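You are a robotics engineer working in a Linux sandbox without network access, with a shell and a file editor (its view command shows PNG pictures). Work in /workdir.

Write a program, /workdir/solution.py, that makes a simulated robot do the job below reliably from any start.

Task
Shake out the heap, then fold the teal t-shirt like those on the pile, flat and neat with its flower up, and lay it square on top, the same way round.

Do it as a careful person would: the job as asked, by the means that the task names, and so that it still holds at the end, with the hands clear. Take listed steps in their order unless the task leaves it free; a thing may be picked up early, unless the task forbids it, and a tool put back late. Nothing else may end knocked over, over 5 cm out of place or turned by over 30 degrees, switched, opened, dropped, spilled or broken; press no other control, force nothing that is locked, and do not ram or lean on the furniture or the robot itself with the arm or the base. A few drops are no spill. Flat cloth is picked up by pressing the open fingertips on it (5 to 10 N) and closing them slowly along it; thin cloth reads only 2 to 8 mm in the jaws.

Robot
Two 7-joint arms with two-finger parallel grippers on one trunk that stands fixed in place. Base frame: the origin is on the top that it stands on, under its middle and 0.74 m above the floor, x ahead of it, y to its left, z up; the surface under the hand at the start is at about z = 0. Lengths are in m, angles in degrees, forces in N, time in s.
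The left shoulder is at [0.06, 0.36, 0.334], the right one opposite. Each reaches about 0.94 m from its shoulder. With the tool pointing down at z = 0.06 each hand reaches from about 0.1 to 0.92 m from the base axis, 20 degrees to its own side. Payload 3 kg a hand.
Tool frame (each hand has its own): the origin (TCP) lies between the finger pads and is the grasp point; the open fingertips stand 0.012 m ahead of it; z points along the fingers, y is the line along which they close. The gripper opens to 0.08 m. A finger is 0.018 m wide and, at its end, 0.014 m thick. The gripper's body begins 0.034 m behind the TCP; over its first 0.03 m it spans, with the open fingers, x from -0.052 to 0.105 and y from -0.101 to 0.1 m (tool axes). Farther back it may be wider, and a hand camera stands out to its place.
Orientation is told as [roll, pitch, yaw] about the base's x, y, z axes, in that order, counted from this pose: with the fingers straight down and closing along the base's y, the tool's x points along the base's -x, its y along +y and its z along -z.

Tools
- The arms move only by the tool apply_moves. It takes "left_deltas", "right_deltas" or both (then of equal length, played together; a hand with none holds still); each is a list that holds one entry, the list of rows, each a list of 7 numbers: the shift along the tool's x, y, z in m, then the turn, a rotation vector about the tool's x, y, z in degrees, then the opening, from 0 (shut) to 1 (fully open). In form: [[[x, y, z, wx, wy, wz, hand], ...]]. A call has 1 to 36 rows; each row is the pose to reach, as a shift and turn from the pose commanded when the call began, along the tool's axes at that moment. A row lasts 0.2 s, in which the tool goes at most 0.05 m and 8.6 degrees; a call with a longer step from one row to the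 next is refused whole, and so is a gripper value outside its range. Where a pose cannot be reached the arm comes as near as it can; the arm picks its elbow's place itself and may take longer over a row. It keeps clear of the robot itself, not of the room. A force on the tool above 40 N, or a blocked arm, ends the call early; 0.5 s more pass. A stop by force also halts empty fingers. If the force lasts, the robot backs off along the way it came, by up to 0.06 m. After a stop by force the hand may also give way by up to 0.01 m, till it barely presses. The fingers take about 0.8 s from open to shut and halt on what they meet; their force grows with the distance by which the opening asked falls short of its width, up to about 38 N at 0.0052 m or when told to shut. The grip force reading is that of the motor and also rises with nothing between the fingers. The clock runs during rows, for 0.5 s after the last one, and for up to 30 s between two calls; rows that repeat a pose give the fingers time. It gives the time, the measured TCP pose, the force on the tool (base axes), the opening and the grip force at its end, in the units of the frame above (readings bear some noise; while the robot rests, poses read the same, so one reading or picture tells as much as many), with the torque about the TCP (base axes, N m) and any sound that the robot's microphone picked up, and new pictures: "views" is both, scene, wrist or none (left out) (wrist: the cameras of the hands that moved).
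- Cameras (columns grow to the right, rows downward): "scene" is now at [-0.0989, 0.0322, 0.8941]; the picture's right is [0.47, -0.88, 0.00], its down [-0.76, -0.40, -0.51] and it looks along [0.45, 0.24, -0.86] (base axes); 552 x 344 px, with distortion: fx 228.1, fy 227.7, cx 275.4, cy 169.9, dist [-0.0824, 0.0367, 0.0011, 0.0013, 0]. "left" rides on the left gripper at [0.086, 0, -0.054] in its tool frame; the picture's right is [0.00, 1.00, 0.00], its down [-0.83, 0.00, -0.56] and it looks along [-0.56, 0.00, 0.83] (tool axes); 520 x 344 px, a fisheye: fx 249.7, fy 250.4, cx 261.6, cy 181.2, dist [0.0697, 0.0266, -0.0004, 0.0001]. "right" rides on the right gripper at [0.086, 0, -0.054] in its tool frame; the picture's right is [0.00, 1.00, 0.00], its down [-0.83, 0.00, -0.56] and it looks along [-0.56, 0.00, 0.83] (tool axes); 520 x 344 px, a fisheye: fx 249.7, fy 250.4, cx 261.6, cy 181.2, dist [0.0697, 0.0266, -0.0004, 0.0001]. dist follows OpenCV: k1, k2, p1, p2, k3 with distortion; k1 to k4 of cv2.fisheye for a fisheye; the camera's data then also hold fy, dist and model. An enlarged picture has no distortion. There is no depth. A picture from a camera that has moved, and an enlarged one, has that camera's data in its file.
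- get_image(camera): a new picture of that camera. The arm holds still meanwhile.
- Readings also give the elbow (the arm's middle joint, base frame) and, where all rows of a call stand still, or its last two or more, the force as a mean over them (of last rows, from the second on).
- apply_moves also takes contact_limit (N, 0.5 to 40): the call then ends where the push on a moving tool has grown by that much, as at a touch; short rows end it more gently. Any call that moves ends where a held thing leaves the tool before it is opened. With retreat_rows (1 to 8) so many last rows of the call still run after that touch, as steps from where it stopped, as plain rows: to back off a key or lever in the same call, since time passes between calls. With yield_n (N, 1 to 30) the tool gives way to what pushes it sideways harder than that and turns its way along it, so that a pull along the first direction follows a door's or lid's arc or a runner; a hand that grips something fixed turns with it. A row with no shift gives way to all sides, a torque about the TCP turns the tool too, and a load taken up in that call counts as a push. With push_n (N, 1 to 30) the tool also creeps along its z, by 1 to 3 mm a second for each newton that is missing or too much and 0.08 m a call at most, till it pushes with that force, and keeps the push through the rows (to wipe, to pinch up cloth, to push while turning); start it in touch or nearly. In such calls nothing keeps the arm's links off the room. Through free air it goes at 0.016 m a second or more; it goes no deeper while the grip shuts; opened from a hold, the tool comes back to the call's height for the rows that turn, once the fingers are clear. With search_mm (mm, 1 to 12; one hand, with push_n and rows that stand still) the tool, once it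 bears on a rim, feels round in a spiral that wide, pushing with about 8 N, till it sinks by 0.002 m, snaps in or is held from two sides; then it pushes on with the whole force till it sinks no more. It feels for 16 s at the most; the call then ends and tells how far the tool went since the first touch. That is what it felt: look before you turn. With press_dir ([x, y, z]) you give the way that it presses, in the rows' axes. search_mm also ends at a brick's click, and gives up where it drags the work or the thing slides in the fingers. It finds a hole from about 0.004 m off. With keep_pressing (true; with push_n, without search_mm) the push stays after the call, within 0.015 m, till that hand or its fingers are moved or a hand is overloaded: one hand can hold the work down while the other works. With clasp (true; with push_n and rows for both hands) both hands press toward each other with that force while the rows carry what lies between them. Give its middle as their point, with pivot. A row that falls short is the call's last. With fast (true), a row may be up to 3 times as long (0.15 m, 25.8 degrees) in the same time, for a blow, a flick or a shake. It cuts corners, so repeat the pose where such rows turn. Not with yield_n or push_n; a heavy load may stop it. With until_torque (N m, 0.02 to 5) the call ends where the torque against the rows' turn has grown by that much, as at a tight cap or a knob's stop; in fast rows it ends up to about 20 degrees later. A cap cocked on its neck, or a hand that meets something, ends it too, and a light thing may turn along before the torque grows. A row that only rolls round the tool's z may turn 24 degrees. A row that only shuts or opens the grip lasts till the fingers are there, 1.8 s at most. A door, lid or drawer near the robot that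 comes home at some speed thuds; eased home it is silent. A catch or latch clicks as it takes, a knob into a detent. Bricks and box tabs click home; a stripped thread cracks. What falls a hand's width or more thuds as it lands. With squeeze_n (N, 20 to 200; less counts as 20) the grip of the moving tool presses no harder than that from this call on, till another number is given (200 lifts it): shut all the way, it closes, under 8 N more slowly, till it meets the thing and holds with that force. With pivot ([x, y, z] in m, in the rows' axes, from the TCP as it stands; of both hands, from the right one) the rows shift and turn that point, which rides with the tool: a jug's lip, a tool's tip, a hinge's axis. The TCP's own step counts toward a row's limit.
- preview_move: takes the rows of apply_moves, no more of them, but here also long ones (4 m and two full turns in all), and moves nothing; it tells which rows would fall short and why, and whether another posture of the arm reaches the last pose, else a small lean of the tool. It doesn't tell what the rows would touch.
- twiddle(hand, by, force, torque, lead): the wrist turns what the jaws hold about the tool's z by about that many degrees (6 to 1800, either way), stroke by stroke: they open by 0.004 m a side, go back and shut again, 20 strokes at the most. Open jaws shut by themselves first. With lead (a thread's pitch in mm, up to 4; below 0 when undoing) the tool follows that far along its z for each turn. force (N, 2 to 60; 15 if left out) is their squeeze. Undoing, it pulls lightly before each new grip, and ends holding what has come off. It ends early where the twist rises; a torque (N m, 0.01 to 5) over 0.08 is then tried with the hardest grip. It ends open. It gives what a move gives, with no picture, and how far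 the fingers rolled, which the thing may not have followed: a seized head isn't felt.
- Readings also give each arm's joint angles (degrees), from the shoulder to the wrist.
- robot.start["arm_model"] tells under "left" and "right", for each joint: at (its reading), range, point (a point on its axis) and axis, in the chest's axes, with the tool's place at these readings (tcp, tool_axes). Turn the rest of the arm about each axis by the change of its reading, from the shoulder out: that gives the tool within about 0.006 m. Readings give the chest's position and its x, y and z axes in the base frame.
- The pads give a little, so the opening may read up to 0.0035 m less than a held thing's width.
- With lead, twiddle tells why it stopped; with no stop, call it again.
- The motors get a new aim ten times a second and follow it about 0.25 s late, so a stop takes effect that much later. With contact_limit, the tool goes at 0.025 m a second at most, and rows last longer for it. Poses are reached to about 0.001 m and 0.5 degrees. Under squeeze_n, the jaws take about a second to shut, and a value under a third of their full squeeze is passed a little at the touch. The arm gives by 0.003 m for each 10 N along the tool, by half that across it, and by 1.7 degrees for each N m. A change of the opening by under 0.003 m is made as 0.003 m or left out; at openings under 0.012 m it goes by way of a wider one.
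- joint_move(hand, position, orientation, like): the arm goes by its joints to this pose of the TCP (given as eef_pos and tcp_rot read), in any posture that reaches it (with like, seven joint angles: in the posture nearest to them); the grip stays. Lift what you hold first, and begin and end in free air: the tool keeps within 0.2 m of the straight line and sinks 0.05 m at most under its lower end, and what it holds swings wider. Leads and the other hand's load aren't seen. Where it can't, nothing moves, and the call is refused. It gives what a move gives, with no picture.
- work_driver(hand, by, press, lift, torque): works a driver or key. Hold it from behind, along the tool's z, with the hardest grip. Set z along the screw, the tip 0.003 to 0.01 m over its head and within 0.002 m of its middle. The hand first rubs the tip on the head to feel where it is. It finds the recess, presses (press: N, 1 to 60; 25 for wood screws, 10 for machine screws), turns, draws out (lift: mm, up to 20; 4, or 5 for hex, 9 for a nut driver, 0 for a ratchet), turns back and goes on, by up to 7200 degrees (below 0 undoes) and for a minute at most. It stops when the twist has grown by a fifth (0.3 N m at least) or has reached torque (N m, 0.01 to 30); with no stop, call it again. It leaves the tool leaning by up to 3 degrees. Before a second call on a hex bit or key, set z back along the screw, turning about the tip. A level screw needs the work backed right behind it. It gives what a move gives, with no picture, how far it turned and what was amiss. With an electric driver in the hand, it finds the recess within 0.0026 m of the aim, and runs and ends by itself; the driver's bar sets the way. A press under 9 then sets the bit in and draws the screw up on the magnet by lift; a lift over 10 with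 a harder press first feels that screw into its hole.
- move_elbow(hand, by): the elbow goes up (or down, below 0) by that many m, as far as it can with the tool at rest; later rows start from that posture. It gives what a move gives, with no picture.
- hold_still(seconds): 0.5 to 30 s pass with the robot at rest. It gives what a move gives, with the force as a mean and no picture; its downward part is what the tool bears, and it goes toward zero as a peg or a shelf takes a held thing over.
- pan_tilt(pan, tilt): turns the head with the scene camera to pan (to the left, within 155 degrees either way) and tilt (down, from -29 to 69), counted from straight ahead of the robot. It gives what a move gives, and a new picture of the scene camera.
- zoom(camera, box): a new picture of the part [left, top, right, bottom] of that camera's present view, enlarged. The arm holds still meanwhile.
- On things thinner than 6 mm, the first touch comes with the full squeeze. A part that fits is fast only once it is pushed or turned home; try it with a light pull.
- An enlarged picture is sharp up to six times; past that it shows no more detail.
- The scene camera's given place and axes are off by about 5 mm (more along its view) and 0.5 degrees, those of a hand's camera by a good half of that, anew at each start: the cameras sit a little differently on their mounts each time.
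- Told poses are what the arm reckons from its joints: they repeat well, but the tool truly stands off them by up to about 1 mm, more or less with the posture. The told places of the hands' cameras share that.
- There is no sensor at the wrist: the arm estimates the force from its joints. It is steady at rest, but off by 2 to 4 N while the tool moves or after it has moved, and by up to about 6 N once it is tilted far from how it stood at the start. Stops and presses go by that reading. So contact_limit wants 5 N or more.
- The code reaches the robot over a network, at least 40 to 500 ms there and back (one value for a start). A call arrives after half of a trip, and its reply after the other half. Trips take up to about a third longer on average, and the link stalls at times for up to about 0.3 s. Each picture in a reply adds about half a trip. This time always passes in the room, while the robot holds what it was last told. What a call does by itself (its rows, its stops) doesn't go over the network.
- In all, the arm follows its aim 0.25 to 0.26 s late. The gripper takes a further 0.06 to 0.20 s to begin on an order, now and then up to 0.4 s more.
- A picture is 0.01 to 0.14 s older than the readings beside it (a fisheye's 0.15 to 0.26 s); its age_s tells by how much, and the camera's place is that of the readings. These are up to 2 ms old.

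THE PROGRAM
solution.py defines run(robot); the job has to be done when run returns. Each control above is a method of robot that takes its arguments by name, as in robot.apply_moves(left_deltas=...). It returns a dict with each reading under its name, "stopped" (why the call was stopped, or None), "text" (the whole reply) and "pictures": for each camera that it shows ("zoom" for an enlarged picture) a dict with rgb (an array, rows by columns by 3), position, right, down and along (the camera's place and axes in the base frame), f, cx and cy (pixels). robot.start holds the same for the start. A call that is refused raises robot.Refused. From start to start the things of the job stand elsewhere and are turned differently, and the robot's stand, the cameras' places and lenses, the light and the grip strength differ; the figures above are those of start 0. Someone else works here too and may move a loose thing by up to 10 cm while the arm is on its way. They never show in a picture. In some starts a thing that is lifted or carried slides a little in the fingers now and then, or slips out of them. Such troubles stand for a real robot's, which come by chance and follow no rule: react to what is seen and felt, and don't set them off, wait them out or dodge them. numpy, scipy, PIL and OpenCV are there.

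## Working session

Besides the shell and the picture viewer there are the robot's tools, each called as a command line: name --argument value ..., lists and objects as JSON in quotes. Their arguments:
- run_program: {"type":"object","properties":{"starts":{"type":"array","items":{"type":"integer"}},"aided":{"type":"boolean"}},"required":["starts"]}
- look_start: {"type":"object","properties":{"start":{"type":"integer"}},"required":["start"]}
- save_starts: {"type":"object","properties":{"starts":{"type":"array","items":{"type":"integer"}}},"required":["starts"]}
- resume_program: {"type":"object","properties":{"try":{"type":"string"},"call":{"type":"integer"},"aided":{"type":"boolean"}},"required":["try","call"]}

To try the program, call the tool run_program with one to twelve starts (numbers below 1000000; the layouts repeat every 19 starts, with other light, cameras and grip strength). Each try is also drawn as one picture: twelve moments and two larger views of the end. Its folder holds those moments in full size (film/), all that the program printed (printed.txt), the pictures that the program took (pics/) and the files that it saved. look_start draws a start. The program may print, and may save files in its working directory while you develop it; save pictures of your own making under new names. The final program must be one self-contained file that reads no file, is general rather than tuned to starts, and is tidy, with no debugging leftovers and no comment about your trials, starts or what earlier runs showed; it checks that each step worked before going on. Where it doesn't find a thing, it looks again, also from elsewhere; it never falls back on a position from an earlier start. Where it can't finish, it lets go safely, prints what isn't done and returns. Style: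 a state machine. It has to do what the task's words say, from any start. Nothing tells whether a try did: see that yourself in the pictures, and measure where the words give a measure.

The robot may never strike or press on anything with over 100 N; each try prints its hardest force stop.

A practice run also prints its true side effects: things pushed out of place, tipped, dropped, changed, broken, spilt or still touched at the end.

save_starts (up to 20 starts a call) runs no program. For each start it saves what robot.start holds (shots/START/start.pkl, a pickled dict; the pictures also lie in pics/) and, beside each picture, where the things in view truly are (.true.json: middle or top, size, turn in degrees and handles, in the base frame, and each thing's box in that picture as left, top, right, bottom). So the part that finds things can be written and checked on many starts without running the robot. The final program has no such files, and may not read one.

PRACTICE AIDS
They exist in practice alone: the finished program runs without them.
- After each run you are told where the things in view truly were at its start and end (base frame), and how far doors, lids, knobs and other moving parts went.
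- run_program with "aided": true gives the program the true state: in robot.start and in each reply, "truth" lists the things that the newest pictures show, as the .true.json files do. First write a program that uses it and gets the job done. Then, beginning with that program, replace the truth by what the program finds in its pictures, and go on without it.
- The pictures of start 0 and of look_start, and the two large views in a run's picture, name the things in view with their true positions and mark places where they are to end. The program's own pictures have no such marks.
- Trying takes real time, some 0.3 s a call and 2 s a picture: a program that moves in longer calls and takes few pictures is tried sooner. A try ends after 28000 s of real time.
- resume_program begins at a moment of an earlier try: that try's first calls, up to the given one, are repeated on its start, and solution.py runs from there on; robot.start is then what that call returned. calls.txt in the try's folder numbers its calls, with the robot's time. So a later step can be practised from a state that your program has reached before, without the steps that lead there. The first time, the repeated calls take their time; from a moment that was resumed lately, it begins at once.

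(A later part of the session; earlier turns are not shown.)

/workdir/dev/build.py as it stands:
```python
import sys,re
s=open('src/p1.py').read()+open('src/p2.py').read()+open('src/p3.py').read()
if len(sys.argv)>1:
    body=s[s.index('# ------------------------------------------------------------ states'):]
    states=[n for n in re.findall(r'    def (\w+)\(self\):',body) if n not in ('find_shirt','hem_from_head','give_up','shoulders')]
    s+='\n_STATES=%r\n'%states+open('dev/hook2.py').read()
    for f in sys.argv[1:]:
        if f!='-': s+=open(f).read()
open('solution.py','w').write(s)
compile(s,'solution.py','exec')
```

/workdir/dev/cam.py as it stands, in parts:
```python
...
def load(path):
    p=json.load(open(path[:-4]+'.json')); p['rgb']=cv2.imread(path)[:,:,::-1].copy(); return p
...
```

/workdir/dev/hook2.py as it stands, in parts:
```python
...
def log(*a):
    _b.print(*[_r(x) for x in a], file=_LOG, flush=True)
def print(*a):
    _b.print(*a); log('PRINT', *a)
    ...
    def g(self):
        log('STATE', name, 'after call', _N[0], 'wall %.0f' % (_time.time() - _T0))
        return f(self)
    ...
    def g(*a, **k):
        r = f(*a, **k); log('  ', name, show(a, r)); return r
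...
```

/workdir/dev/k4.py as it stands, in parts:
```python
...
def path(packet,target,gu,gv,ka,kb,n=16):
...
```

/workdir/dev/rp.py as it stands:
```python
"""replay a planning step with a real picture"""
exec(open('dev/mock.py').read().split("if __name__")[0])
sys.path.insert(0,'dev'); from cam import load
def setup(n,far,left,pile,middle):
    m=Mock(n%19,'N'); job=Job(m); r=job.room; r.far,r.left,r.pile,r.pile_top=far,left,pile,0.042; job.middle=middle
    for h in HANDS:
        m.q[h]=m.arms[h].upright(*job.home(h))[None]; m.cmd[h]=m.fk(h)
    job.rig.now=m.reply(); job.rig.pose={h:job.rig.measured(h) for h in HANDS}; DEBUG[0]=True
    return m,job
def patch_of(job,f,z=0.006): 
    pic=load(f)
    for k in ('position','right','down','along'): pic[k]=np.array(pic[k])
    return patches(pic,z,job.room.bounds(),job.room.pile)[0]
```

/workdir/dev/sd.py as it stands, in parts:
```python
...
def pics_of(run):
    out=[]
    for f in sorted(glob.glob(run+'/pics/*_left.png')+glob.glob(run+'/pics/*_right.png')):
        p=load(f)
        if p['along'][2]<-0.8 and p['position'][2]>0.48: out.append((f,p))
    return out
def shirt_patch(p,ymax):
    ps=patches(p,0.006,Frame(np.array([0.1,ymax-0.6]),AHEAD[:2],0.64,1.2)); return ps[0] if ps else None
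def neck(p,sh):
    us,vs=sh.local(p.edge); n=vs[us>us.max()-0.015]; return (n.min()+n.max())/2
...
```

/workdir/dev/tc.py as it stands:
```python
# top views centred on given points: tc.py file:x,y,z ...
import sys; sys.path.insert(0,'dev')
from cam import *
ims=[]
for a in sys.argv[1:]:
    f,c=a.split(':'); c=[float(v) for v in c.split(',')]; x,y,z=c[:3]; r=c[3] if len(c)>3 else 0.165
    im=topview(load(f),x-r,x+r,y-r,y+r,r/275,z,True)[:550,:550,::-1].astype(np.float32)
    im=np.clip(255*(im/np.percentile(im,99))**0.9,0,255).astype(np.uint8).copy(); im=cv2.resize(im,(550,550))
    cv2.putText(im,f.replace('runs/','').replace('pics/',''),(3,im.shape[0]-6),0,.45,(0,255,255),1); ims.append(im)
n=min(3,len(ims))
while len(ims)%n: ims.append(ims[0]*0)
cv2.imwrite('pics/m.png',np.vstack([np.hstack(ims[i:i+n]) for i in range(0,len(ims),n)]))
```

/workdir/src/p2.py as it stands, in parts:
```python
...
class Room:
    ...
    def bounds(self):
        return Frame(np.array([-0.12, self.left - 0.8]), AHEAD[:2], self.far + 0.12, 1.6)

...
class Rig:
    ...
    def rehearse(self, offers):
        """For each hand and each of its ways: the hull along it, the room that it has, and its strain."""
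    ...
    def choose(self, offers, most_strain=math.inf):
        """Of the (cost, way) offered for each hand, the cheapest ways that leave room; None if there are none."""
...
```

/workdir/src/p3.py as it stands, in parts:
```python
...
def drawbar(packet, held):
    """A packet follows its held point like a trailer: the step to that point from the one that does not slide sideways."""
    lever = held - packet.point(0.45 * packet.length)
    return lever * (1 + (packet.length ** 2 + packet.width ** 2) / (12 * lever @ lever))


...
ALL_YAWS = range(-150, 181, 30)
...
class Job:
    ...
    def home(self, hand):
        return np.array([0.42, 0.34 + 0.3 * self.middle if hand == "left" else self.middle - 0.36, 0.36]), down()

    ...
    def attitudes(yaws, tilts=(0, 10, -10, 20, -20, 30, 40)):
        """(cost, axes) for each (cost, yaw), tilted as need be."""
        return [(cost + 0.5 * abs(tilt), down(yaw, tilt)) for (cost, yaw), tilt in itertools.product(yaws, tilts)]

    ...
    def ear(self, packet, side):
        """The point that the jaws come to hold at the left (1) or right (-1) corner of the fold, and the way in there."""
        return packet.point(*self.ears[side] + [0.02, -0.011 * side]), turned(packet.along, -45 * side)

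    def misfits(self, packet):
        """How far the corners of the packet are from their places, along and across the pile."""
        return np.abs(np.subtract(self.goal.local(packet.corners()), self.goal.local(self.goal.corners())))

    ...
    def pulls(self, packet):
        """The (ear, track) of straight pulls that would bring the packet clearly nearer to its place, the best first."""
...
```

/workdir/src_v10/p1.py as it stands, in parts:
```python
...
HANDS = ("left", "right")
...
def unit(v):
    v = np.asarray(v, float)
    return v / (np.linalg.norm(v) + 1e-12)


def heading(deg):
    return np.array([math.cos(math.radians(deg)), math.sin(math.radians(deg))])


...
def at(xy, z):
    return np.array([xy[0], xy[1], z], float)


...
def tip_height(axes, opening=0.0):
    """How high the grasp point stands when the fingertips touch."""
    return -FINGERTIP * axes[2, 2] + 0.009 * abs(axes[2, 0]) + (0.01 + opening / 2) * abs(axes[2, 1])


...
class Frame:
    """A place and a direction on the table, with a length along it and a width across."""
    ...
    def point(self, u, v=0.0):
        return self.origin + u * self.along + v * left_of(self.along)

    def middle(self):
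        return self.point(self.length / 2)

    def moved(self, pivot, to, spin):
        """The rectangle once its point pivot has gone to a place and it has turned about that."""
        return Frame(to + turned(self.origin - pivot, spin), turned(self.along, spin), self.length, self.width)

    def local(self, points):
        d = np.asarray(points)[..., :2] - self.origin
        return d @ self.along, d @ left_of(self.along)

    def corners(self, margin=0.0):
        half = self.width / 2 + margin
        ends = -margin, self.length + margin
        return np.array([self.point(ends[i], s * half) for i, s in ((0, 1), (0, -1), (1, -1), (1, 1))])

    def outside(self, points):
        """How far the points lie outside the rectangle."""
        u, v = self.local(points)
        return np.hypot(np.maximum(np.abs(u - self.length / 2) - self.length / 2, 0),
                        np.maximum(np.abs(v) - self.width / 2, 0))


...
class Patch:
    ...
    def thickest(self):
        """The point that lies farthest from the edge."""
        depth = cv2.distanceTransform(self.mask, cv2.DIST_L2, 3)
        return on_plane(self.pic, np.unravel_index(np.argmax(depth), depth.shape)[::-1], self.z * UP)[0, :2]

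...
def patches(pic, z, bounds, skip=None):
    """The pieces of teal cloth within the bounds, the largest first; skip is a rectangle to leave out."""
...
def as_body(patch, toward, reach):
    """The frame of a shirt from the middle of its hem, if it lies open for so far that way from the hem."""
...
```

```bash
cd /workdir; sed -n '/STATE fold_side after call 61/,/STATE recover/p' runs/044_start98/log.txt | grep -v TRUE | cut -c1-200 | grep -E "n=1[0-9]|n=3 "; sed -n '/STATE spread_by_hem after call 62/,/STATE recover/p' runs/044_start90/log.txt | grep -v TRUE | cut -c1-200; ls runs/044_start98/pics | grep png | tr '\n' ' ' | cut -c 1-700; ls runs/044_start90/pics | grep png | tr '\n' ' ' | cut -c 1-500
```

```text
#63 apply n=3 t=116.9 w=1350 | l 0.340 -0.210 0.019 F -1.0 1.2 0.7 w 0.0352 q 49 43 15 109 -62 26 98 | r 0.641 -0.141 0.019 F -2.9 0.2 -2.7 w 0.0352 q 22 40 -4 115 -47 13 82
#64 apply n=14 t=120.3 w=1382 | l 0.345 -0.201 0.017 F -2.7 -2.4 5.8 w 0.0000 q 48 43 14 110 -63 25 98 | r 0.648 -0.131 0.016 F -3.4 -1.5 6.4 w 0.0032 q 22 42 -3 113 -46 14 81
#66 apply n=3 t=123.2 w=1407 | l 0.323 -0.192 0.078 F -1.4 1.4 -0.1 w 0.0281 q 46 33 18 118 -58 28 94 | r 0.624 -0.123 0.078 F -2.3 0.9 -2.8 w 0.0283 q 22 31 -0 120 -43 17 79
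#67 apply n=10 t=126.2 w=1410 | l 0.421 0.341 0.357 F -1.6 0.5 0.7 w 0.0800 q 12 -35 -8 148 -4 67 7 | r 0.419 -0.358 0.357 F -2.7 1.1 -1.7 w 0.0800 q -7 -36 6 148 4 67 -3
#72 apply n=3 t=136.7 w=1430 | l 0.342 -0.204 0.018 F 0.3 1.2 0.9 w 0.0347 q 48 43 15 110 -63 26 98 | r 0.642 -0.137 0.018 F -0.9 2.6 0.4 w 0.0354 q 16 41 1 114 -55 10 75
#73 apply n=14 t=140.0 w=1461 | l 0.347 -0.196 0.017 F -1.9 -1.0 8.6 w 0.0000 q 48 42 14 111 -64 25 99 | r 0.647 -0.125 0.016 F -2.7 -0.2 7.8 w 0.0035 q 16 42 2 113 -54 11 75
#75 apply n=3 t=143.3 w=1485 | l 0.326 -0.186 0.076 F 0.5 0.0 -0.4 w 0.0281 q 46 32 18 118 -58 28 95 | r 0.622 -0.123 0.076 F -2.3 2.6 -2.2 w 0.0283 q 14 31 6 121 -51 14 72
#81 apply n=3 t=156.7 w=1505 | l 0.344 -0.200 0.018 F -0.5 1.2 1.2 w 0.0350 q 48 42 15 111 -63 25 98 | r 0.642 -0.138 0.018 F -1.3 1.2 0.2 w 0.0354 q 19 40 -1 114 -50 15 84
#82 apply n=14 t=160.0 w=1535 | l 0.348 -0.190 0.017 F -1.1 -3.7 8.7 w 0.0000 q 48 42 14 112 -64 24 98 | r 0.649 -0.127 0.016 F -3.6 -1.3 9.4 w 0.0023 q 20 42 -0 112 -49 16 83
#84 apply n=3 t=163.2 w=1565 | l 0.326 -0.181 0.079 F -0.2 0.8 -0.5 w 0.0281 q 46 32 18 119 -58 27 94 | r 0.625 -0.119 0.078 F -2.6 2.6 0.0 w 0.0283 q 19 31 3 119 -45 20 81
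STATE spread_by_hem after call 62 wall 1374
   pinch {'left': [[0.254, 0.01, 0.013], 36.341, [0.14, 0.103, -0.985]], 'right': [[0.456, 0.033, 0.014], 131.341, [-0.226, 0.257, -0.94]]}
#63 apply n=11 t=146.1 w=1379 | l 0.244 0.004 0.078 F -0.4 0.9 -0.3 w 0.0400 q -55 -17 126 154 14 20 95 | r 0.470 0.015 0.077 F -1.6 -0.2 0.6 w 0.0400 q 32 27 8 123 30 35 -118
#64 apply n=3 t=147.5 w=1385 | l 0.253 0.011 0.018 F -0.1 0.5 4.6 w 0.0400 q -75 -27 148 151 28 11 84 | r 0.456 0.031 0.019 F -0.1 -0.9 0.7 w 0.0400 q 32 35 10 121 31 28 -120
#65 apply n=14 t=155.2 w=1458 | l 0.252 0.010 0.017 F 1.3 0.2 8.0 w 0.0046 q -74 -28 148 151 28 10 84 | r 0.455 0.031 0.017 F -1.6 -0.1 7.8 w 0.0034 q 31 36 11 121 32 28 -120
#66 apply n=18 t=159.6 w=1505 | l 0.452 -0.062 0.536 F -2.0 -0.2 1.1 w 0.0043 q -20 34 95 80 -34 102 9 | r 0.449 -0.260 0.539 F 0.7 -0.3 -2.7 w 0.0034 q 5 -27 7 115 3 92 -23
#67 apply n=8 t=162.1 w=1533 | l 0.451 -0.063 0.536 F -1.5 0.3 0.7 w 0.0043 q -20 34 95 80 -34 102 9 | r 0.449 -0.261 0.539 F -1.7 1.4 -0.6 w 0.0034 q 6 -27 7 115 3 92 -23
PRINT spread_by_hem: there is no room to lay the shirt out
STATE recover after call 67 wall 1534
000_left.png 000_right.png 000_scene.png 003_scene.png 004_scene.png 006_left.png 008_left.png 011_scene.png 013_right.png 017_right.png 023_scene.png 024_zoom.png 025_left.png 026_left.png 027_zoom.png 035_zoom.png 036_right.png 037_right.png 039_zoom.png 053_right.png 057_right.png 075_right.png 087_right.png 098_right.png 110_left.png 112_scene.png 114_right.png 117_left.png 125_scene.png 126_zoom.png 127_right.png 128_right.png 129_zoom.png 136_zoom.png 137_left.png 138_left.png 139_zoom.png 143_left.png 145_left.png 146_zoom.png 159_right.png 172_right.png 185_right.png 201_right.png 216_right.png 219_right.png 235_right.png 241_left.png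 246_right.png 253_right.png 259_right.png 265_lef
000_left.png 000_right.png 000_scene.png 005_scene.png 006_scene.png 008_right.png 011_right.png 016_scene.png 018_left.png 022_left.png 029_scene.png 030_zoom.png 031_right.png 032_right.png 034_zoom.png 042_zoom.png 043_left.png 044_left.png 046_zoom.png 060_right.png 064_right.png 080_right.png 094_scene.png 095_zoom.png 096_right.png 097_right.png 098_zoom.png 108_zoom.png 109_left.png 110_left.png 111_zoom.png 125_right.png 129_right.png 142_right.png 155_right.png 167_right.png 183_right.p
```

```bash
cd /workdir; R=runs/044_start98/pics; python3 dev/tc.py $R/075_right.png:0.45,-0.05,0.006,0.27 $R/087_right.png:0.45,-0.05,0.006,0.27 $R/098_right.png:0.45,-0.05,0.006,0.27 $R/075_right.png:0.35,-0.18,0.006,0.1 $R/098_right.png:0.35,-0.18,0.006,0.1 runs/044_start90/pics/080_right.png:0.4,-0.15,0.006,0.3
```

```text
(no output)
```

View /workdir/pics/m.png

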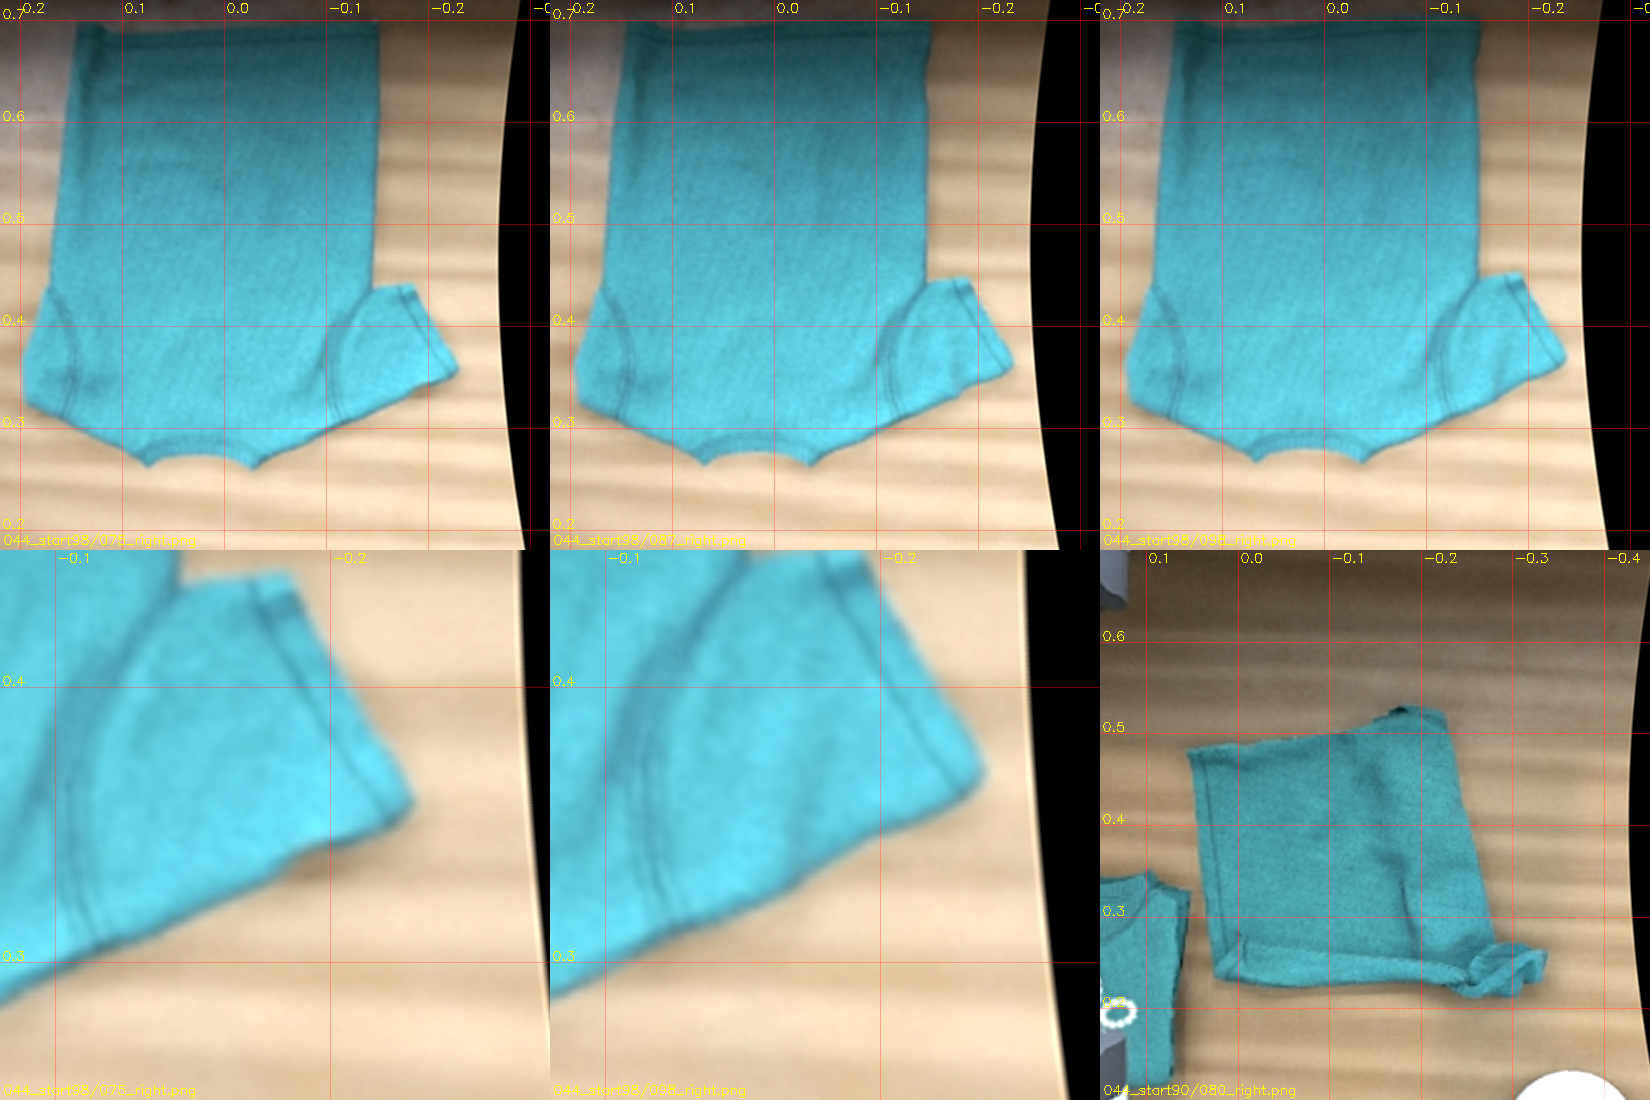

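```bash
cd /workdir; cp -r src src_v11; python3 dev/build.py; cat > /tmp/a.py <<'E'
exec(open('dev/rp.py').read())
import re
L=open('runs/044_start86/log.txt').read()
print(re.findall(r'as_folded Frame.*',L)[-3:])
pile=Frame(np.array([0.118,0.193]),heading(-21),0.22,0.182)
m,job=setup(86,0.745,0.54,pile,min(0,pile.corners()[:,1].min()-.215))
spot,floor=pile.middle(),0.042
att=job.attitudes([(0.1*abs(y),y) for y in ALL_YAWS])
for hand in HANDS:
    offers=[[(at(spot,0.2),a),(at(spot,floor+0.02+tip_height(a)),),(at(spot,0.3),),job.home(hand)] for c,a in att]
    b,room,strain=job.rig.rehearse({hand:offers})[hand]
    print(hand,np.sort(room)[-5:],np.sort(strain)[:5], ((room>0)&(strain<1e9)).sum())
    print(job.rig.choose({hand:[(0,o) for o in offers]}) is not None)
E
python3 /tmp/a.py; ls runs/044_start86/pics | tail -12 | tr '\n' ' '; sed -n '/STATE grab after call 160/,/STATE recover/p' runs/044_start86/log.txt | grep -v TRUE | cut -c1-200 | head -14
```

```text
['as_folded Frame([0.428, -0.194] 5deg 0.237x0.202) [0.522, -0.188] 43.666 0.042', 'as_folded Frame([0.117, 0.193] -20deg 0.224x0.184) [0.181, 0.169] 52.092 0.038', 'as_folded Frame([0.117, 0.193] -20deg 0.224x0.184) [0.181, 0.169] 52.092 0.038']
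left [0.01951224 0.02018224 0.02040958 0.0221174  0.02297625] [0. 0. 0. 0. 0.] 18
True
right [0.1022103  0.10398945 0.10634204 0.10937962 0.11228575] [0. 0. 0. 0. 0.] 48
True
245_right.json 245_right.png 247_scene.json 247_scene.png 248_scene.json 248_scene.png 249_scene.json 249_scene.png 251_right.json 251_right.png 254_right.json 254_right.png STATE grab after call 160 wall 2620
#164 apply n=11 t=413.9 w=2632 | r 0.251 0.103 0.366 F 2.2 -1.7 -0.5 w 0.0796 q -12 -39 63 130 58 74 86
   PILE [[[0.223, 0.153, 0.031], -111.0], [[0.233, 0.157, 0.01], -114.0]]
#166 apply n=10 t=417.8 w=2639 | r 0.420 -0.546 0.358 F 0.1 -0.7 -0.4 w 0.0796 q -24 -26 -2 141 -1 65 -26
#167 apply n=7 t=420.3 w=2642 | r 0.451 -0.155 0.365 F 1.2 -1.8 1.0 w 0.0796 q -3 -6 30 118 2 90 -4
   PILE [[[0.223, 0.153, 0.031], -111.0], [[0.233, 0.157, 0.01], -114.0]]
#169 apply n=7 t=423.6 w=2648 | r 0.420 -0.546 0.358 F 1.1 0.6 -0.1 w 0.0796 q -25 -26 -2 141 -1 65 -26
PRINT grab: the shirt lies out of reach
STATE recover after call 169 wall 2648
```

```bash
cd /workdir; cat dev/sd.py | head -30; cat dev/mock.py | head -120
```

```text
# side-fold data from logs
import sys,glob,re,ast,os; sys.path.insert(0,'dev')
from cam import load, topview
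exec(open('src/p1.py').read()+open('src/p2.py').read())
def pics_of(run):
    out=[]
    for f in sorted(glob.glob(run+'/pics/*_left.png')+glob.glob(run+'/pics/*_right.png')):
        p=load(f)
        if p['along'][2]<-0.8 and p['position'][2]>0.48: out.append((f,p))
    return out
def shirt_patch(p,ymax):
    ps=patches(p,0.006,Frame(np.array([0.1,ymax-0.6]),AHEAD[:2],0.64,1.2)); return ps[0] if ps else None
def neck(p,sh):
    us,vs=sh.local(p.edge); n=vs[us>us.max()-0.015]; return (n.min()+n.max())/2
for run in sys.argv[1:]:
    L=open(run+'/log.txt').read().split('\n'); folds=[]
    for i,l in enumerate(L):
        if l.startswith('STATE fold_side'):
            blk=[]
            for m in L[i+1:]:
                if m.startswith('STATE'): break
                blk.append(m)
            pi=[ast.literal_eval(m.split('pinch',1)[1].strip()) for m in blk if m.startswith('   pinch')]; lg=[ast.literal_eval(m.split('let_go',1)[1].strip()) for m in blk if m.startswith('   let_go')]
            w=[re.findall(r' w (0\.\d+)',m) for m in blk if ' n=12 ' in m]
            if pi and lg: folds.append((pi[0],lg[0],w[:1]))
    if not folds: continue
    s=int(run.split('start')[1]); B=s%19 in (6,7,9,10,12,14,16)
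    P=[(f,shirt_patch(p,0.07 if B else 0.3)) for f,p in pics_of(run)]; P=[(f,p) for f,p in P if p and p.whole]
    k=max(i for i,(f,p) in enumerate(P) if p.area>0.118 and as_body(p,[-1,0],0.2))
    P=P[k:k+3]; sh=as_body(P[0][1],[-1,0],0.2)
"""Offline dry run: kinematic robot, painted pictures, scripted cloth."""
import sys,pickle,json,time
exec(open('src/p1.py').read()+open('src/p2.py').read()+open('src/p3.py').read())
PILES={0:(.163,.562,-17),1:None}
def dens(P,n=12):
    P=np.array(P,float); return np.vstack([np.linspace(a,b,n,endpoint=False) for a,b in zip(P,np.roll(P,-1,0))])
def shirt_poly(tuck):
    t=[(0.27,0.18),(0.36,0.18)] if tuck else [(0.27,0.205),(0.33,0.24)]
    h=[(0,0.157),(0.26,0.157)]+t+[(0.39,0.135),(0.44,0.055),(0.425,0)]
    return h+[(u,-v) for u,v in h[-2::-1]]
class Refused(Exception): pass
class Mock:
    Refused=Refused
    def __init__(s,n,case):
        s.start=pickle.load(open(f'shots/{n}/start.pkl','rb')); s.case=case
        s.arms={h:Arm(s.start,h) for h in HANDS}; s.q={h:np.array([s.start[h+'_joint angles']]) for h in HANDS}
        s.w={h:0.08 for h in HANDS}; s.t=0; s.head=s.start['head pan, tilt']
        T=json.load(open(f'shots/{n}/pics/000_scene.true.json'))['things']; c=np.array(T[0]['centre'][:2])
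        s.far=0.645 if c[0]<0.15 else 0.745; s.left=0.545 if c[1]<0 else 0.845
        import glob
        p=[t for m in (n,n+19) for f in glob.glob(f'shots/{m}/pics/*.true.json') for t in json.load(open(f))['things'] if 'yaw' in t]
        if p: p=max(p,key=lambda t:t['centre'][2]); pc,pa=np.array(p['centre'][:2]),p['yaw']+90
        else:
            b=[as_folded(x) for x in patches(s.start['pictures']['scene'],0.04,Room(s.far,s.left).bounds())]; b=[x for x in b if x][0]; pc,pa=b.point(b.length/2),angle_of(b.along)
        s.pile=Frame(pc-0.106*heading(pa),heading(pa),0.212,0.178)
        s.cloth=[c+0.085*heading(a) for a in range(0,360,30)]; s.cmd={h:s.fk(h) for h in HANDS}
        s.flower=None; s.worst={}; s.state=''; s.room=Room(s.far,s.left,s.pile,0.042); s.calls=0
    def fk(s,h):
        a=s.arms[h]; T,S=a.links(s.q[h]); return T[0,7]@a.tcp+S[0,7],T[0,7]@a.tool
    def reply(s,cams=()):
        s.calls+=1
        r={'t':s.t,'stopped':None,'text':'','pictures':{c:s.paint(c) for c in cams}}
        for h in HANDS:
            p,R=s.fk(h); r[h+'_eef_pos']=p; r[h+'_tcp_rot']=Rotation.from_matrix(R@TOOL_DOWN).as_euler('xyz',degrees=True)
            r[h+'_gripper_width']=s.w[h]; r[h+'_contact_force']=[0,0,0]; r[h+'_joint angles']=s.q[h][0]
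        return r
    def paint(s,cam):
        if cam in HANDS:
            pic=dict(s.start['pictures'][cam]); p,R=s.fk(cam)
            pic.update(position=p+R@HAND_CAMERA,right=R[:,1],down=R@[-.829,0,-.559],along=R@[-.559,0,.829])
        else:
            pic=dict(s.start['pictures']['scene']); pan,tilt=s.head; R=turn(UP,pan)@turn(ACROSS,tilt)
            pic.update(right=-R[:,1],down=-R[:,2],along=R[:,0])
        H,W=pic['rgb'].shape[:2]; im=np.full((H,W,3),(120,115,110),np.uint8)
        d=rays(pic,np.mgrid[:W,:H].reshape(2,-1).T); g=pic['position']-d*(pic['position'][2]/np.minimum(d[:,2:],-1e-6))
        im[((g[:,0]<s.far)&(g[:,0]>-.1)&(g[:,1]<s.left)&(g[:,1]>s.left-1.24)).reshape(W,H).T]=(160,125,85)
        def poly(P,z,c):
            P=np.insert(dens(P),2,z,axis=1)
            if ((P-pic['position'])@pic['along']).min()>0.03: cv2.fillPoly(im,[np.rint(project(pic,P)*8).astype(np.int32)],c,shift=3)
        def flower(c,z):
            for k in range(5): poly([c+0.025*heading(72*k)+0.011*heading(a) for a in range(0,360,30)],z,(230,230,220))
        if cam in HANDS or s.left<0.6:
            poly(s.pile.corners(),0.042,(40,130,140)); flower(s.pile.point(0.075),0.042)
        if s.cloth is not None: poly(s.cloth,0.006,(40,130,140))
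        if s.flower is not None: flower(s.flower,0.01)
        pic['rgb']=im; return pic
    def note(s):
        b={h:s.arms[h].balls(s.q[h])[0] for h in HANDS}
        v=dict(arms=gap(b['left'],RADIUS,b['right'],RADIUS),wall=min(min(s.room.to_far_wall(x),s.room.to_left_wall(x)) for x in b.values()),gnd=min(s.room.to_ground(x) for x in b.values()),q6=min(q[0,5] for q in s.q.values()),own=min(gap(x[WRIST],RADIUS[WRIST],x[TRUNK],RADIUS[TRUNK]) for x in b.values()))
        w=s.worst.setdefault(s.state,{})
        for k in v: w[k]=min(w.get(k,9),v[k])
    def apply_moves(s,views=None,fast=False,push_n=None,**k):
        hs=[h for h in HANDS if h+'_deltas' in k]; n=len(k[hs[0]+'_deltas'][0]); assert n<=36
        base=dict(s.cmd)
        for i in range(n):
            for h in hs:
                row=k[h+'_deltas'][0][i]; assert 0<=row[6]<=1
                p=base[h][0]+base[h][1]@row[:3]; R=base[h][1]@Rotation.from_rotvec(row[3:6],degrees=True).as_matrix()
                f=3 if fast else 1
                if np.linalg.norm(p-s.cmd[h][0])>0.05*f or np.degrees(Rotation.from_matrix(R.T@s.cmd[h][1]).magnitude())>8.6*f: raise Refused('step')
                s.cmd[h]=p,R
                s.q[h],m=s.arms[h].solve(s.q[h],(p-(0.008*UP if push_n else 0))[None],R[None],8); s.w[h]=max(0.003,row[6]*JAW)
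                w=s.worst.setdefault(s.state,{}); w['miss']=min(w.get('miss',0),-m[0])
            s.note(); s.t+=0.2
        if push_n:
            for h in hs: s.cmd[h]=s.fk(h)
        s.t+=0.7
        if views and s.state=='fold_side': return dict(s.reply(),pictures={h:dict(s.paint(h),rgb=np.zeros((344,520,3),np.uint8)) for h in hs})
        if views and s.state=='fold_half': s.cloth=[p-[0.11,0] for p in s.cloth]
        return s.reply(hs if views else ())
    def get_image(s,camera): return s.reply([camera])
    def pan_tilt(s,pan,tilt): s.head=pan,tilt; return s.reply(['scene'])
    def zoom(s,camera,box): return {'pictures':{'zoom':s.paint('scene')}}
    def move_elbow(s,hand,by):
        s.q[hand]=s.arms[hand].upright(*s.fk(hand))[None]; s.t+=2; return s.reply()
    def joint_move(s,hand,position,orientation,like):
        s.swings=getattr(s,'swings',0)+1
        for q in np.linspace(s.q[hand][0],like,20): s.q[hand]=q[None]; s.note()
        s.cmd[hand]=s.fk(hand); s.t+=2; return s.reply()
_choose=Rig.choose
DEBUG=[False]
def why(rig,offers):
    res=rig.rehearse({h:[w for _,w in o] for h,o in offers.items()})
    for h in offers:
        balls,room,strain=res[h]; print('   why unreachable',int(np.isinf(strain).sum())); room=np.where(np.isinf(strain),-9+room,room)
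        i=int(np.argmax(room)); b=balls[i]
        terms=dict(wall=np.minimum(rig.room.to_far_wall(b)-.015,rig.room.to_left_wall(b)-.025),own=gap(b[:,WRIST],RADIUS[WRIST],b[:,TRUNK],RADIUS[TRUNK])-.02,mast=gap(b[:,WRIST],RADIUS[WRIST],MAST[:,:3],MAST[:,3])-.01,gnd=3*rig.room.to_ground(b))
        w=offers[h][i][1]
        print('   why',h,'ok',int((room>=0).sum()),'/',len(room),'best',round(room[i],3),'cost',offers[h][i][0],{k:(round(float(v.min()),3),int(v.argmin())) for k,v in terms.items()},'of',len(b),np.round(w[1 if len(w)>1 else 0][0],3))
    g=[(gap(res['left'][0][i],RADIUS,res['right'][0][j],RADIUS),i,j) for i in (np.where((res['left'][1]>=0)&np.isfinite(res['left'][2]))[0] if 'left' in offers else [0])[:120] for j in (np.where((res['right'][1]>=0)&np.isfinite(res['right'][2]))[0] if 'right' in offers else [0])[:120]]
    if g: x=max(g,key=lambda x:x[0].min()); k=int(x[0].argmin()); a,b=res['left'][0][x[1],k],res['right'][0][x[2],k]; d=cdist(a,b)-RADIUS[:,None]-RADIUS; print('   why arms',np.round(x[0],3).tolist(),np.unravel_index(d.argmin(),d.shape),a[-6].round(2),b[-6].round(2))
def choose(self,offers,*a):
    r=_choose(self,offers,*a)
    if r is None and DEBUG[0] and not a: why(self,offers)
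    return r
Rig.choose=choose
_safe=Rig.safe
def safe(self,ways):
    r=_safe(self,ways)
    if not r and DEBUG[0]: why(self,{h:[(0,w)] for h,w in ways.items()}); print({h:self.joints(h).round() for h in HANDS},{h:yaw_of(self.axes(h)) for h in HANDS})
    return r
Rig.safe=safe
def dry(n,case,verbose=False):
    DEBUG[0]=verbose; m=Mock(n,case); job=Job(m); G=globals(); job.check_stack=lambda:None
    G['hanging_outline']=lambda pic,grip: np.rint(project(pic,np.array([grip,grip-(0.47 if job.passes else 0.3)*UP,grip-0.1*ACROSS]))).astype(int)
    G['lowest_tip']=lambda sc,a,b,grip: grip+[-0.03,0.03*(-1)**n,-(0.43 if job.passes else 0.24)]
    orig=job.let_go
    m.hem=np.array([-1.,0]); Patch.seam=lambda p,f: 0.05*(f.along@m.hem>0.9); m.up=case=='F'
    def let_go(hands,*a,**k):
        L,R=[job.rig.place(h)[:2] for h in HANDS]; st=m.state; c=(L+R)/2; m.flower=None
```

```bash
cd /workdir; cat > /tmp/a.py <<'E'
exec(open('dev/rp.py').read())
pile=Frame(np.array([0.117,0.193]),heading(-20),0.224,0.184)
m,job=setup(86,0.745,0.54,pile,min(0,pile.corners()[:,1].min()-.215))
for f in ('247_scene','248_scene','249_scene','251_right','254_right'):
    pic=load(f'runs/044_start86/pics/{f}.png')
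    for k in ('position','right','down','along'): pic[k]=np.array(pic[k])
    print(f,[(p.centre.round(3),round(p.area,4),p.thickest().round(3),pile.outside(p.thickest())) for p in patches(pic,0.03,job.room.bounds(),pile)])
E
python3 /tmp/a.py; grep -n table_edges runs/044_start86/log.txt; python3 - <<'E'
import cv2,numpy as np
fs=['247_scene','248_scene','251_right','254_right']
ims=[cv2.resize(cv2.imread(f'/workdir/runs/044_start86/pics/{f}.png'),(780,516)) for f in fs]
cv2.imwrite('/workdir/pics/m.png',np.vstack([np.hstack(ims[i:i+2]) for i in (0,2)]))
E
```

```text
247_scene []
248_scene [(array([0.081, 0.179]), 0.0013, array([0.072, 0.161]), np.float64(0.03155672678404646))]
249_scene []
251_right [(array([0.079, 0.172]), 0.0019, array([0.067, 0.149]), np.float64(0.03227971379200585)), (array([0.191, 0.036]), 0.0019, array([0.197, 0.03 ]), np.float64(0.03408495205342282))]
254_right [(array([0.112, 0.247]), 0.0063, array([0.126, 0.324]), np.float64(0.05003916521803144))]
5:   table_edges [0.75, 0.565]
7:   table_edges [0.76, 0.56]
16:   table_edges [0.485, 0.545]
77:   table_edges [0.75, 0.545]
```

View /workdir/pics/m.png

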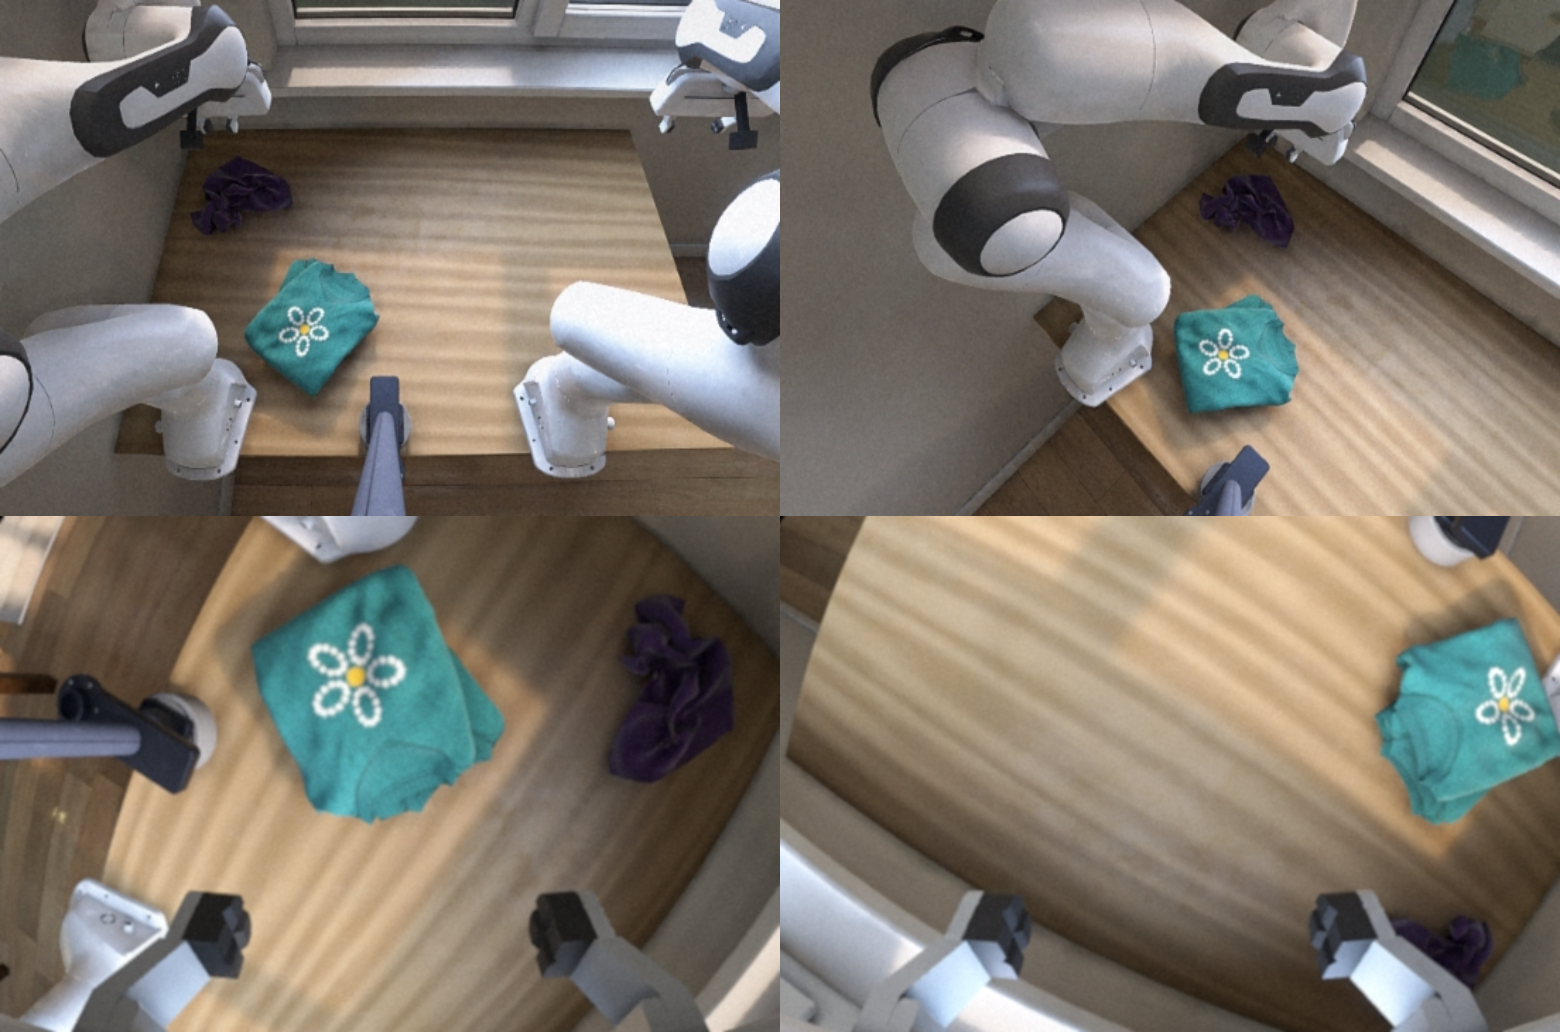

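```bash
cd /workdir; cat dev/td.py; for r in runs/039_* runs/042_* runs/044_*; do if grep -q "STATE tow" $r/log.txt; then echo "== $r"; grep -E "^   (draw|STACK)" $r/log.txt | awk '!s[$0]++' | sed -E 's/^   draw (-?1) \[(\[\[[^]]*\], -?[0-9]+\]).*(\[\[[^]]*\], -?[0-9]+\])\]$/   draw \1 \2 .. \3/' | cut -c1-170; fi; done
```

```text
# tow data: release point against the true box afterwards
import sys,re,ast,json,numpy as np,math
for run in sys.argv[1:]:
    L=open(run+'/log.txt').read().split('\n'); st=''; rel=None
    for i,l in enumerate(L):
        if l.startswith('STATE'): st=l.split()[1]
        if st in('tow','nudge') and l.startswith('   draw'): dr=l.split(None,2); tr=ast.literal_eval(dr[2]); ear=int(dr[1])
        if st in('tow','nudge') and l.startswith('   let_go'): rel=(st,ast.literal_eval(l.split('let_go',1)[1].strip()))
        if rel and st=='check_stack' and 'TRUE' in l and 'corners' in l:
            T=json.loads(l.split('TRUE',1)[1]); C=np.array(T['corners'])[:,:2]; P=[m for m in L[i:i+3] if 'PILE [[' in m] or [m for m in L[:i] if 'PILE [[' in m][-1:]; S=[m for m in L[i:i+6] if 'STACK' in m]
            if not P: print(run,'no pile'); rel=None; continue
            pc,py=max(ast.literal_eval(P[0].split('PILE')[1].strip()),key=lambda t:t[0][2]); a=math.radians(py+90); R=np.array([[math.cos(a),math.sin(a)],[-math.sin(a),math.cos(a)]])
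            loc=(C-pc[:2])@R.T; loc=loc[np.argsort(np.arctan2(loc[:,1],loc[:,0]))]; (h,v),=rel[1].items(); hl=R@(np.array(v[0][:2])-pc[:2])
            ideal=np.array([[-1,-1],[1,-1],[1,1],[-1,1]])*[0.1145,0.0945]; d=(loc-ideal)*1000
            print(run[5:],rel[0],h[0],'tilt %2.0f'%math.degrees(math.acos(-v[2][2])),'pile %3.0f'%(py+90),'held',np.round(hl*1000),'FR RR RL FL',np.round(d).astype(int).tolist(),'top %.3f'%T['top_z'],'neck',np.round(1000*R@(np.array(T['neck'][:2])-pc[:2])) if 'neck' in T else '',S and S[0].split('misfit')[1]); rel=None
== runs/039_start42
   draw 1 [[0.323, 0.167], -14] .. [[0.074, 0.683], -9]
   STACK Frame([0.059, 0.613] 4deg 0.224x0.190) goal Frame([0.013, 0.582] -9deg 0.224x0.190) misfit 0.09
   draw -1 [[0.06, 0.525], -3] .. [[0.006, 0.508], -10]
   STACK Frame([-0.018, 0.578] -6deg 0.224x0.190) goal Frame([0.013, 0.582] -9deg 0.224x0.190) misfit 0.036
   draw 2 [[[0.146, 0.64], -2], [[0.154, 0.64], -4], [[0.161, 0.64], -6], [[0.169, 0.64], -7]]
   STACK Frame([-0.006, 0.589] -8deg 0.224x0.190) goal Frame([0.013, 0.582] -9deg 0.224x0.190) misfit 0.022
   draw -2 [[[0.135, 0.489], 0], [[0.137, 0.486], 0], [[0.139, 0.483], 1], [[0.141, 0.48], 1]]
   STACK Frame([-0.0, 0.571] -10deg 0.224x0.190) goal Frame([0.013, 0.582] -9deg 0.224x0.190) misfit 0.017
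== runs/042_start70
   draw 1 [[0.423, 0.125], -6] .. [[0.106, 0.647], -3]
   STACK Frame([0.073, 0.582] -13deg 0.222x0.185) goal Frame([0.079, 0.572] -5deg 0.222x0.185) misfit 0.025
== runs/042_start72
   draw 1 [[0.351, 0.117], -7] .. [[0.161, 0.701], -28]
   STACK Frame([0.121, 0.643] -16deg 0.229x0.186) goal Frame([0.009, 0.627] -31deg 0.229x0.186) misfit 0.131
   draw -1 [[0.089, 0.556], -3] .. [[-0.011, 0.54], -11]
   STACK Frame([0.007, 0.623] -28deg 0.229x0.186) goal Frame([0.009, 0.627] -31deg 0.229x0.186) misfit 0.005
== runs/042_start74
   draw 1 [[0.348, 0.199], -10] .. [[0.116, 0.685], 0]
   STACK Frame([0.084, 0.62] -8deg 0.227x0.192) goal Frame([0.052, 0.583] -7deg 0.227x0.192) misfit 0.041
   draw -1 [[0.099, 0.527], 1] .. [[0.078, 0.501], 2]
   STACK Frame([0.049, 0.575] -5deg 0.227x0.192) goal Frame([0.052, 0.583] -7deg 0.227x0.192) misfit 0.008
== runs/044_start84
   draw 1 [[0.362, 0.135], -8] .. [[0.079, 0.639], 6]
   STACK Frame([0.06, 0.574] 0deg 0.241x0.181) goal Frame([0.062, 0.563] 4deg 0.241x0.181) misfit 0.011
== runs/044_start86
   draw 1 [[0.394, -0.103], 9] .. [[0.172, 0.262], -23]
   STACK Frame([0.102, 0.221] -39deg 0.237x0.202) goal Frame([0.116, 0.193] -20deg 0.237x0.202) misfit 0.068
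== runs/044_start87
   draw 1 [[0.427, 0.157], -7] .. [[0.175, 0.603], -1]
   STACK Frame([0.135, 0.54] -17deg 0.225x0.178) goal Frame([0.141, 0.533] -6deg 0.225x0.178) misfit 0.036
== runs/044_start90
   draw 1 [[0.387, -0.051], -2] .. [[0.163, 0.228], -3]
   STACK Frame([0.119, 0.17] -12deg 0.224x0.183) goal Frame([0.13, 0.149] -1deg 0.224x0.183) misfit 0.033
== runs/044_start93
   draw 1 [[0.342, 0.129], -5] .. [[0.115, 0.688], -5]
   STACK Frame([0.091, 0.625] -2deg 0.241x0.191) goal Frame([0.045, 0.587] -7deg 0.241x0.191) misfit 0.062
   draw -1 [[0.098, 0.536], -1] .. [[0.057, 0.511], -3]
   STACK Frame([0.034, 0.586] -6deg 0.241x0.191) goal Frame([0.045, 0.587] -7deg 0.241x0.191) misfit 0.012
== runs/044_start94
   draw 1 [[0.41, 0.103], -3] .. [[0.192, 0.613], -18]
   STACK Frame([0.132, 0.568] -31deg 0.232x0.186) goal Frame([0.142, 0.547] -16deg 0.232x0.186) misfit 0.046
== runs/044_start98
   draw 1 [[0.407, 0.158], -10] .. [[0.116, 0.643], -5]
   STACK Frame([0.071, 0.591] -21deg 0.218x0.186) goal Frame([0.078, 0.576] -9deg 0.218x0.186) misfit 0.033
```

```bash
cd /workdir; cat > /tmp/a.py <<'E'
exec(open('dev/rp.py').read())
pile=Frame(np.array([0.14,0.54]),heading(0),0.222,0.182)
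m,job=setup(0,0.745,0.845,pile,0)
job.goal=g=Frame(pile.origin,pile.along,0.228,0.186); job.ears={s:np.array([0.006,s*0.086]) for s in (1,-1)}
pull=unit(drawbar(g,job.ear(g,-1)[0]))
for short in (0.04,0.06,0.08,0.1,0.12):
    out=[]
    for e in (-20,-15,-10,-5,0,5,10,15):
        st=g.moved(g.origin,g.origin-short*pull,0); h=job.ear(st,1)[0]; p=st.moved(h,h+[-0.004,0.008],e)
        r=[]
        for k in range(2):
            if job.misfits(p).max()>0.019 and (P:=job.pulls(p)): p=p.moved(job.ear(p,P[0][0])[0],*P[0][1][-1]); r.append('%+d'%P[0][0])
        out.append('%d:%s %.3f'%(e,''.join(r),job.misfits(p).max()))
    print(short,out)
E
python3 /tmp/a.py
```

```text
0.04 ['-20:-1 0.044', '-15:-1 0.024', '-10:-1 0.006', '-5:-1 0.005', '0:-1 0.008', '5:-1 0.012', '10:-1 0.015', '15:-1 0.019']
0.06 ['-20:-1 0.031', '-15:-1 0.011', '-10:-1 0.003', '-5:-1 0.004', '0:-1 0.008', '5:-1 0.011', '10:-1 0.013', '15:-1 0.016']
0.08 ['-20:-1 0.019', '-15:-1 0.002', '-10:-1 0.003', '-5:-1 0.007', '0:-1 0.008', '5:-1 0.010', '10:-1 0.011', '15:-1 0.015']
0.1 ['-20:-1 0.007', '-15:-1 0.004', '-10:-1 0.006', '-5:-1 0.008', '0:-1 0.008', '5:-1 0.009', '10:-1 0.011', '15:-1 0.013']
0.12 ['-20:-1 0.005', '-15:-1 0.007', '-10:-1 0.009', '-5:-1 0.006', '0:-1 0.008', '5:-1 0.010', '10:-1 0.010', '15:-1 0.010']
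```

```bash
cd /workdir; cat > /tmp/a.py <<'E'
import sys,glob,re,ast,os; sys.path.insert(0,'dev')
sys.argv=sys.argv[:1]; exec(open('dev/sd.py').read())
for run in sorted(glob.glob('runs/04[24]_*')):
    if 'STATE fold_side' not in open(run+'/log.txt').read(): continue
    s=int(run.split('start')[1]); B=s%19 in (6,7,9,10,12,14,16)
    P=[(f,shirt_patch(p,0.07 if B else 0.3)) for f,p in pics_of(run)]; P=[(f,p) for f,p in P if p and p.whole]
    k=max(i for i,(f,p) in enumerate(P) if p.area>0.118 and as_body(p,[-1,0],0.2))
    p=P[k][1]; sh=as_body(p,[-1,0],0.2); sh.along=unit(sh.point(sh.length,neck(p,sh))-sh.origin); us,vs=sh.local(p.edge)
    print(run[5:],'len %.3f'%sh.length,[('%.3f'%(sh.length-us[np.argmax(s*vs)]),'%.3f'%(s*vs).max()) for s in (1,-1)])
E
python3 /tmp/a.py
```

```text
042_start66 len 0.423 [('0.113', '0.182'), ('0.093', '0.180')]
042_start67 len 0.429 [('0.052', '0.172'), ('0.097', '0.228')]
042_start68 len 0.423 [('0.115', '0.189'), ('0.100', '0.198')]
042_start70 len 0.423 [('0.125', '0.194'), ('0.070', '0.189')]
042_start72 len 0.430 [('0.108', '0.201'), ('0.059', '0.178')]
042_start74 len 0.428 [('0.121', '0.216'), ('0.066', '0.172')]
042_start76 len 0.434 [('0.101', '0.194'), ('0.108', '0.205')]
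042_start77 len 0.429 [('0.095', '0.179'), ('0.126', '0.206')]
042_start81 len 0.429 [('0.128', '0.188'), ('0.084', '0.199')]
044_start84 len 0.437 [('0.135', '0.236'), ('0.084', '0.201')]
044_start85 len 0.428 [('0.128', '0.190'), ('0.133', '0.208')]
044_start86 len 0.425 [('0.093', '0.178'), ('0.081', '0.192')]
044_start87 len 0.417 [('0.088', '0.195'), ('0.150', '0.184')]
044_start90 len 0.432 [('0.087', '0.215'), ('0.122', '0.189')]
044_start91 len 0.427 [('0.136', '0.230'), ('0.094', '0.178')]
044_start92 len 0.426 [('0.058', '0.183'), ('0.074', '0.198')]
044_start93 len 0.431 [('0.117', '0.197'), ('0.065', '0.180')]
044_start94 len 0.423 [('0.067', '0.185'), ('0.097', '0.196')]
044_start98 len 0.439 [('0.142', '0.213'), ('0.171', '0.186')]
```

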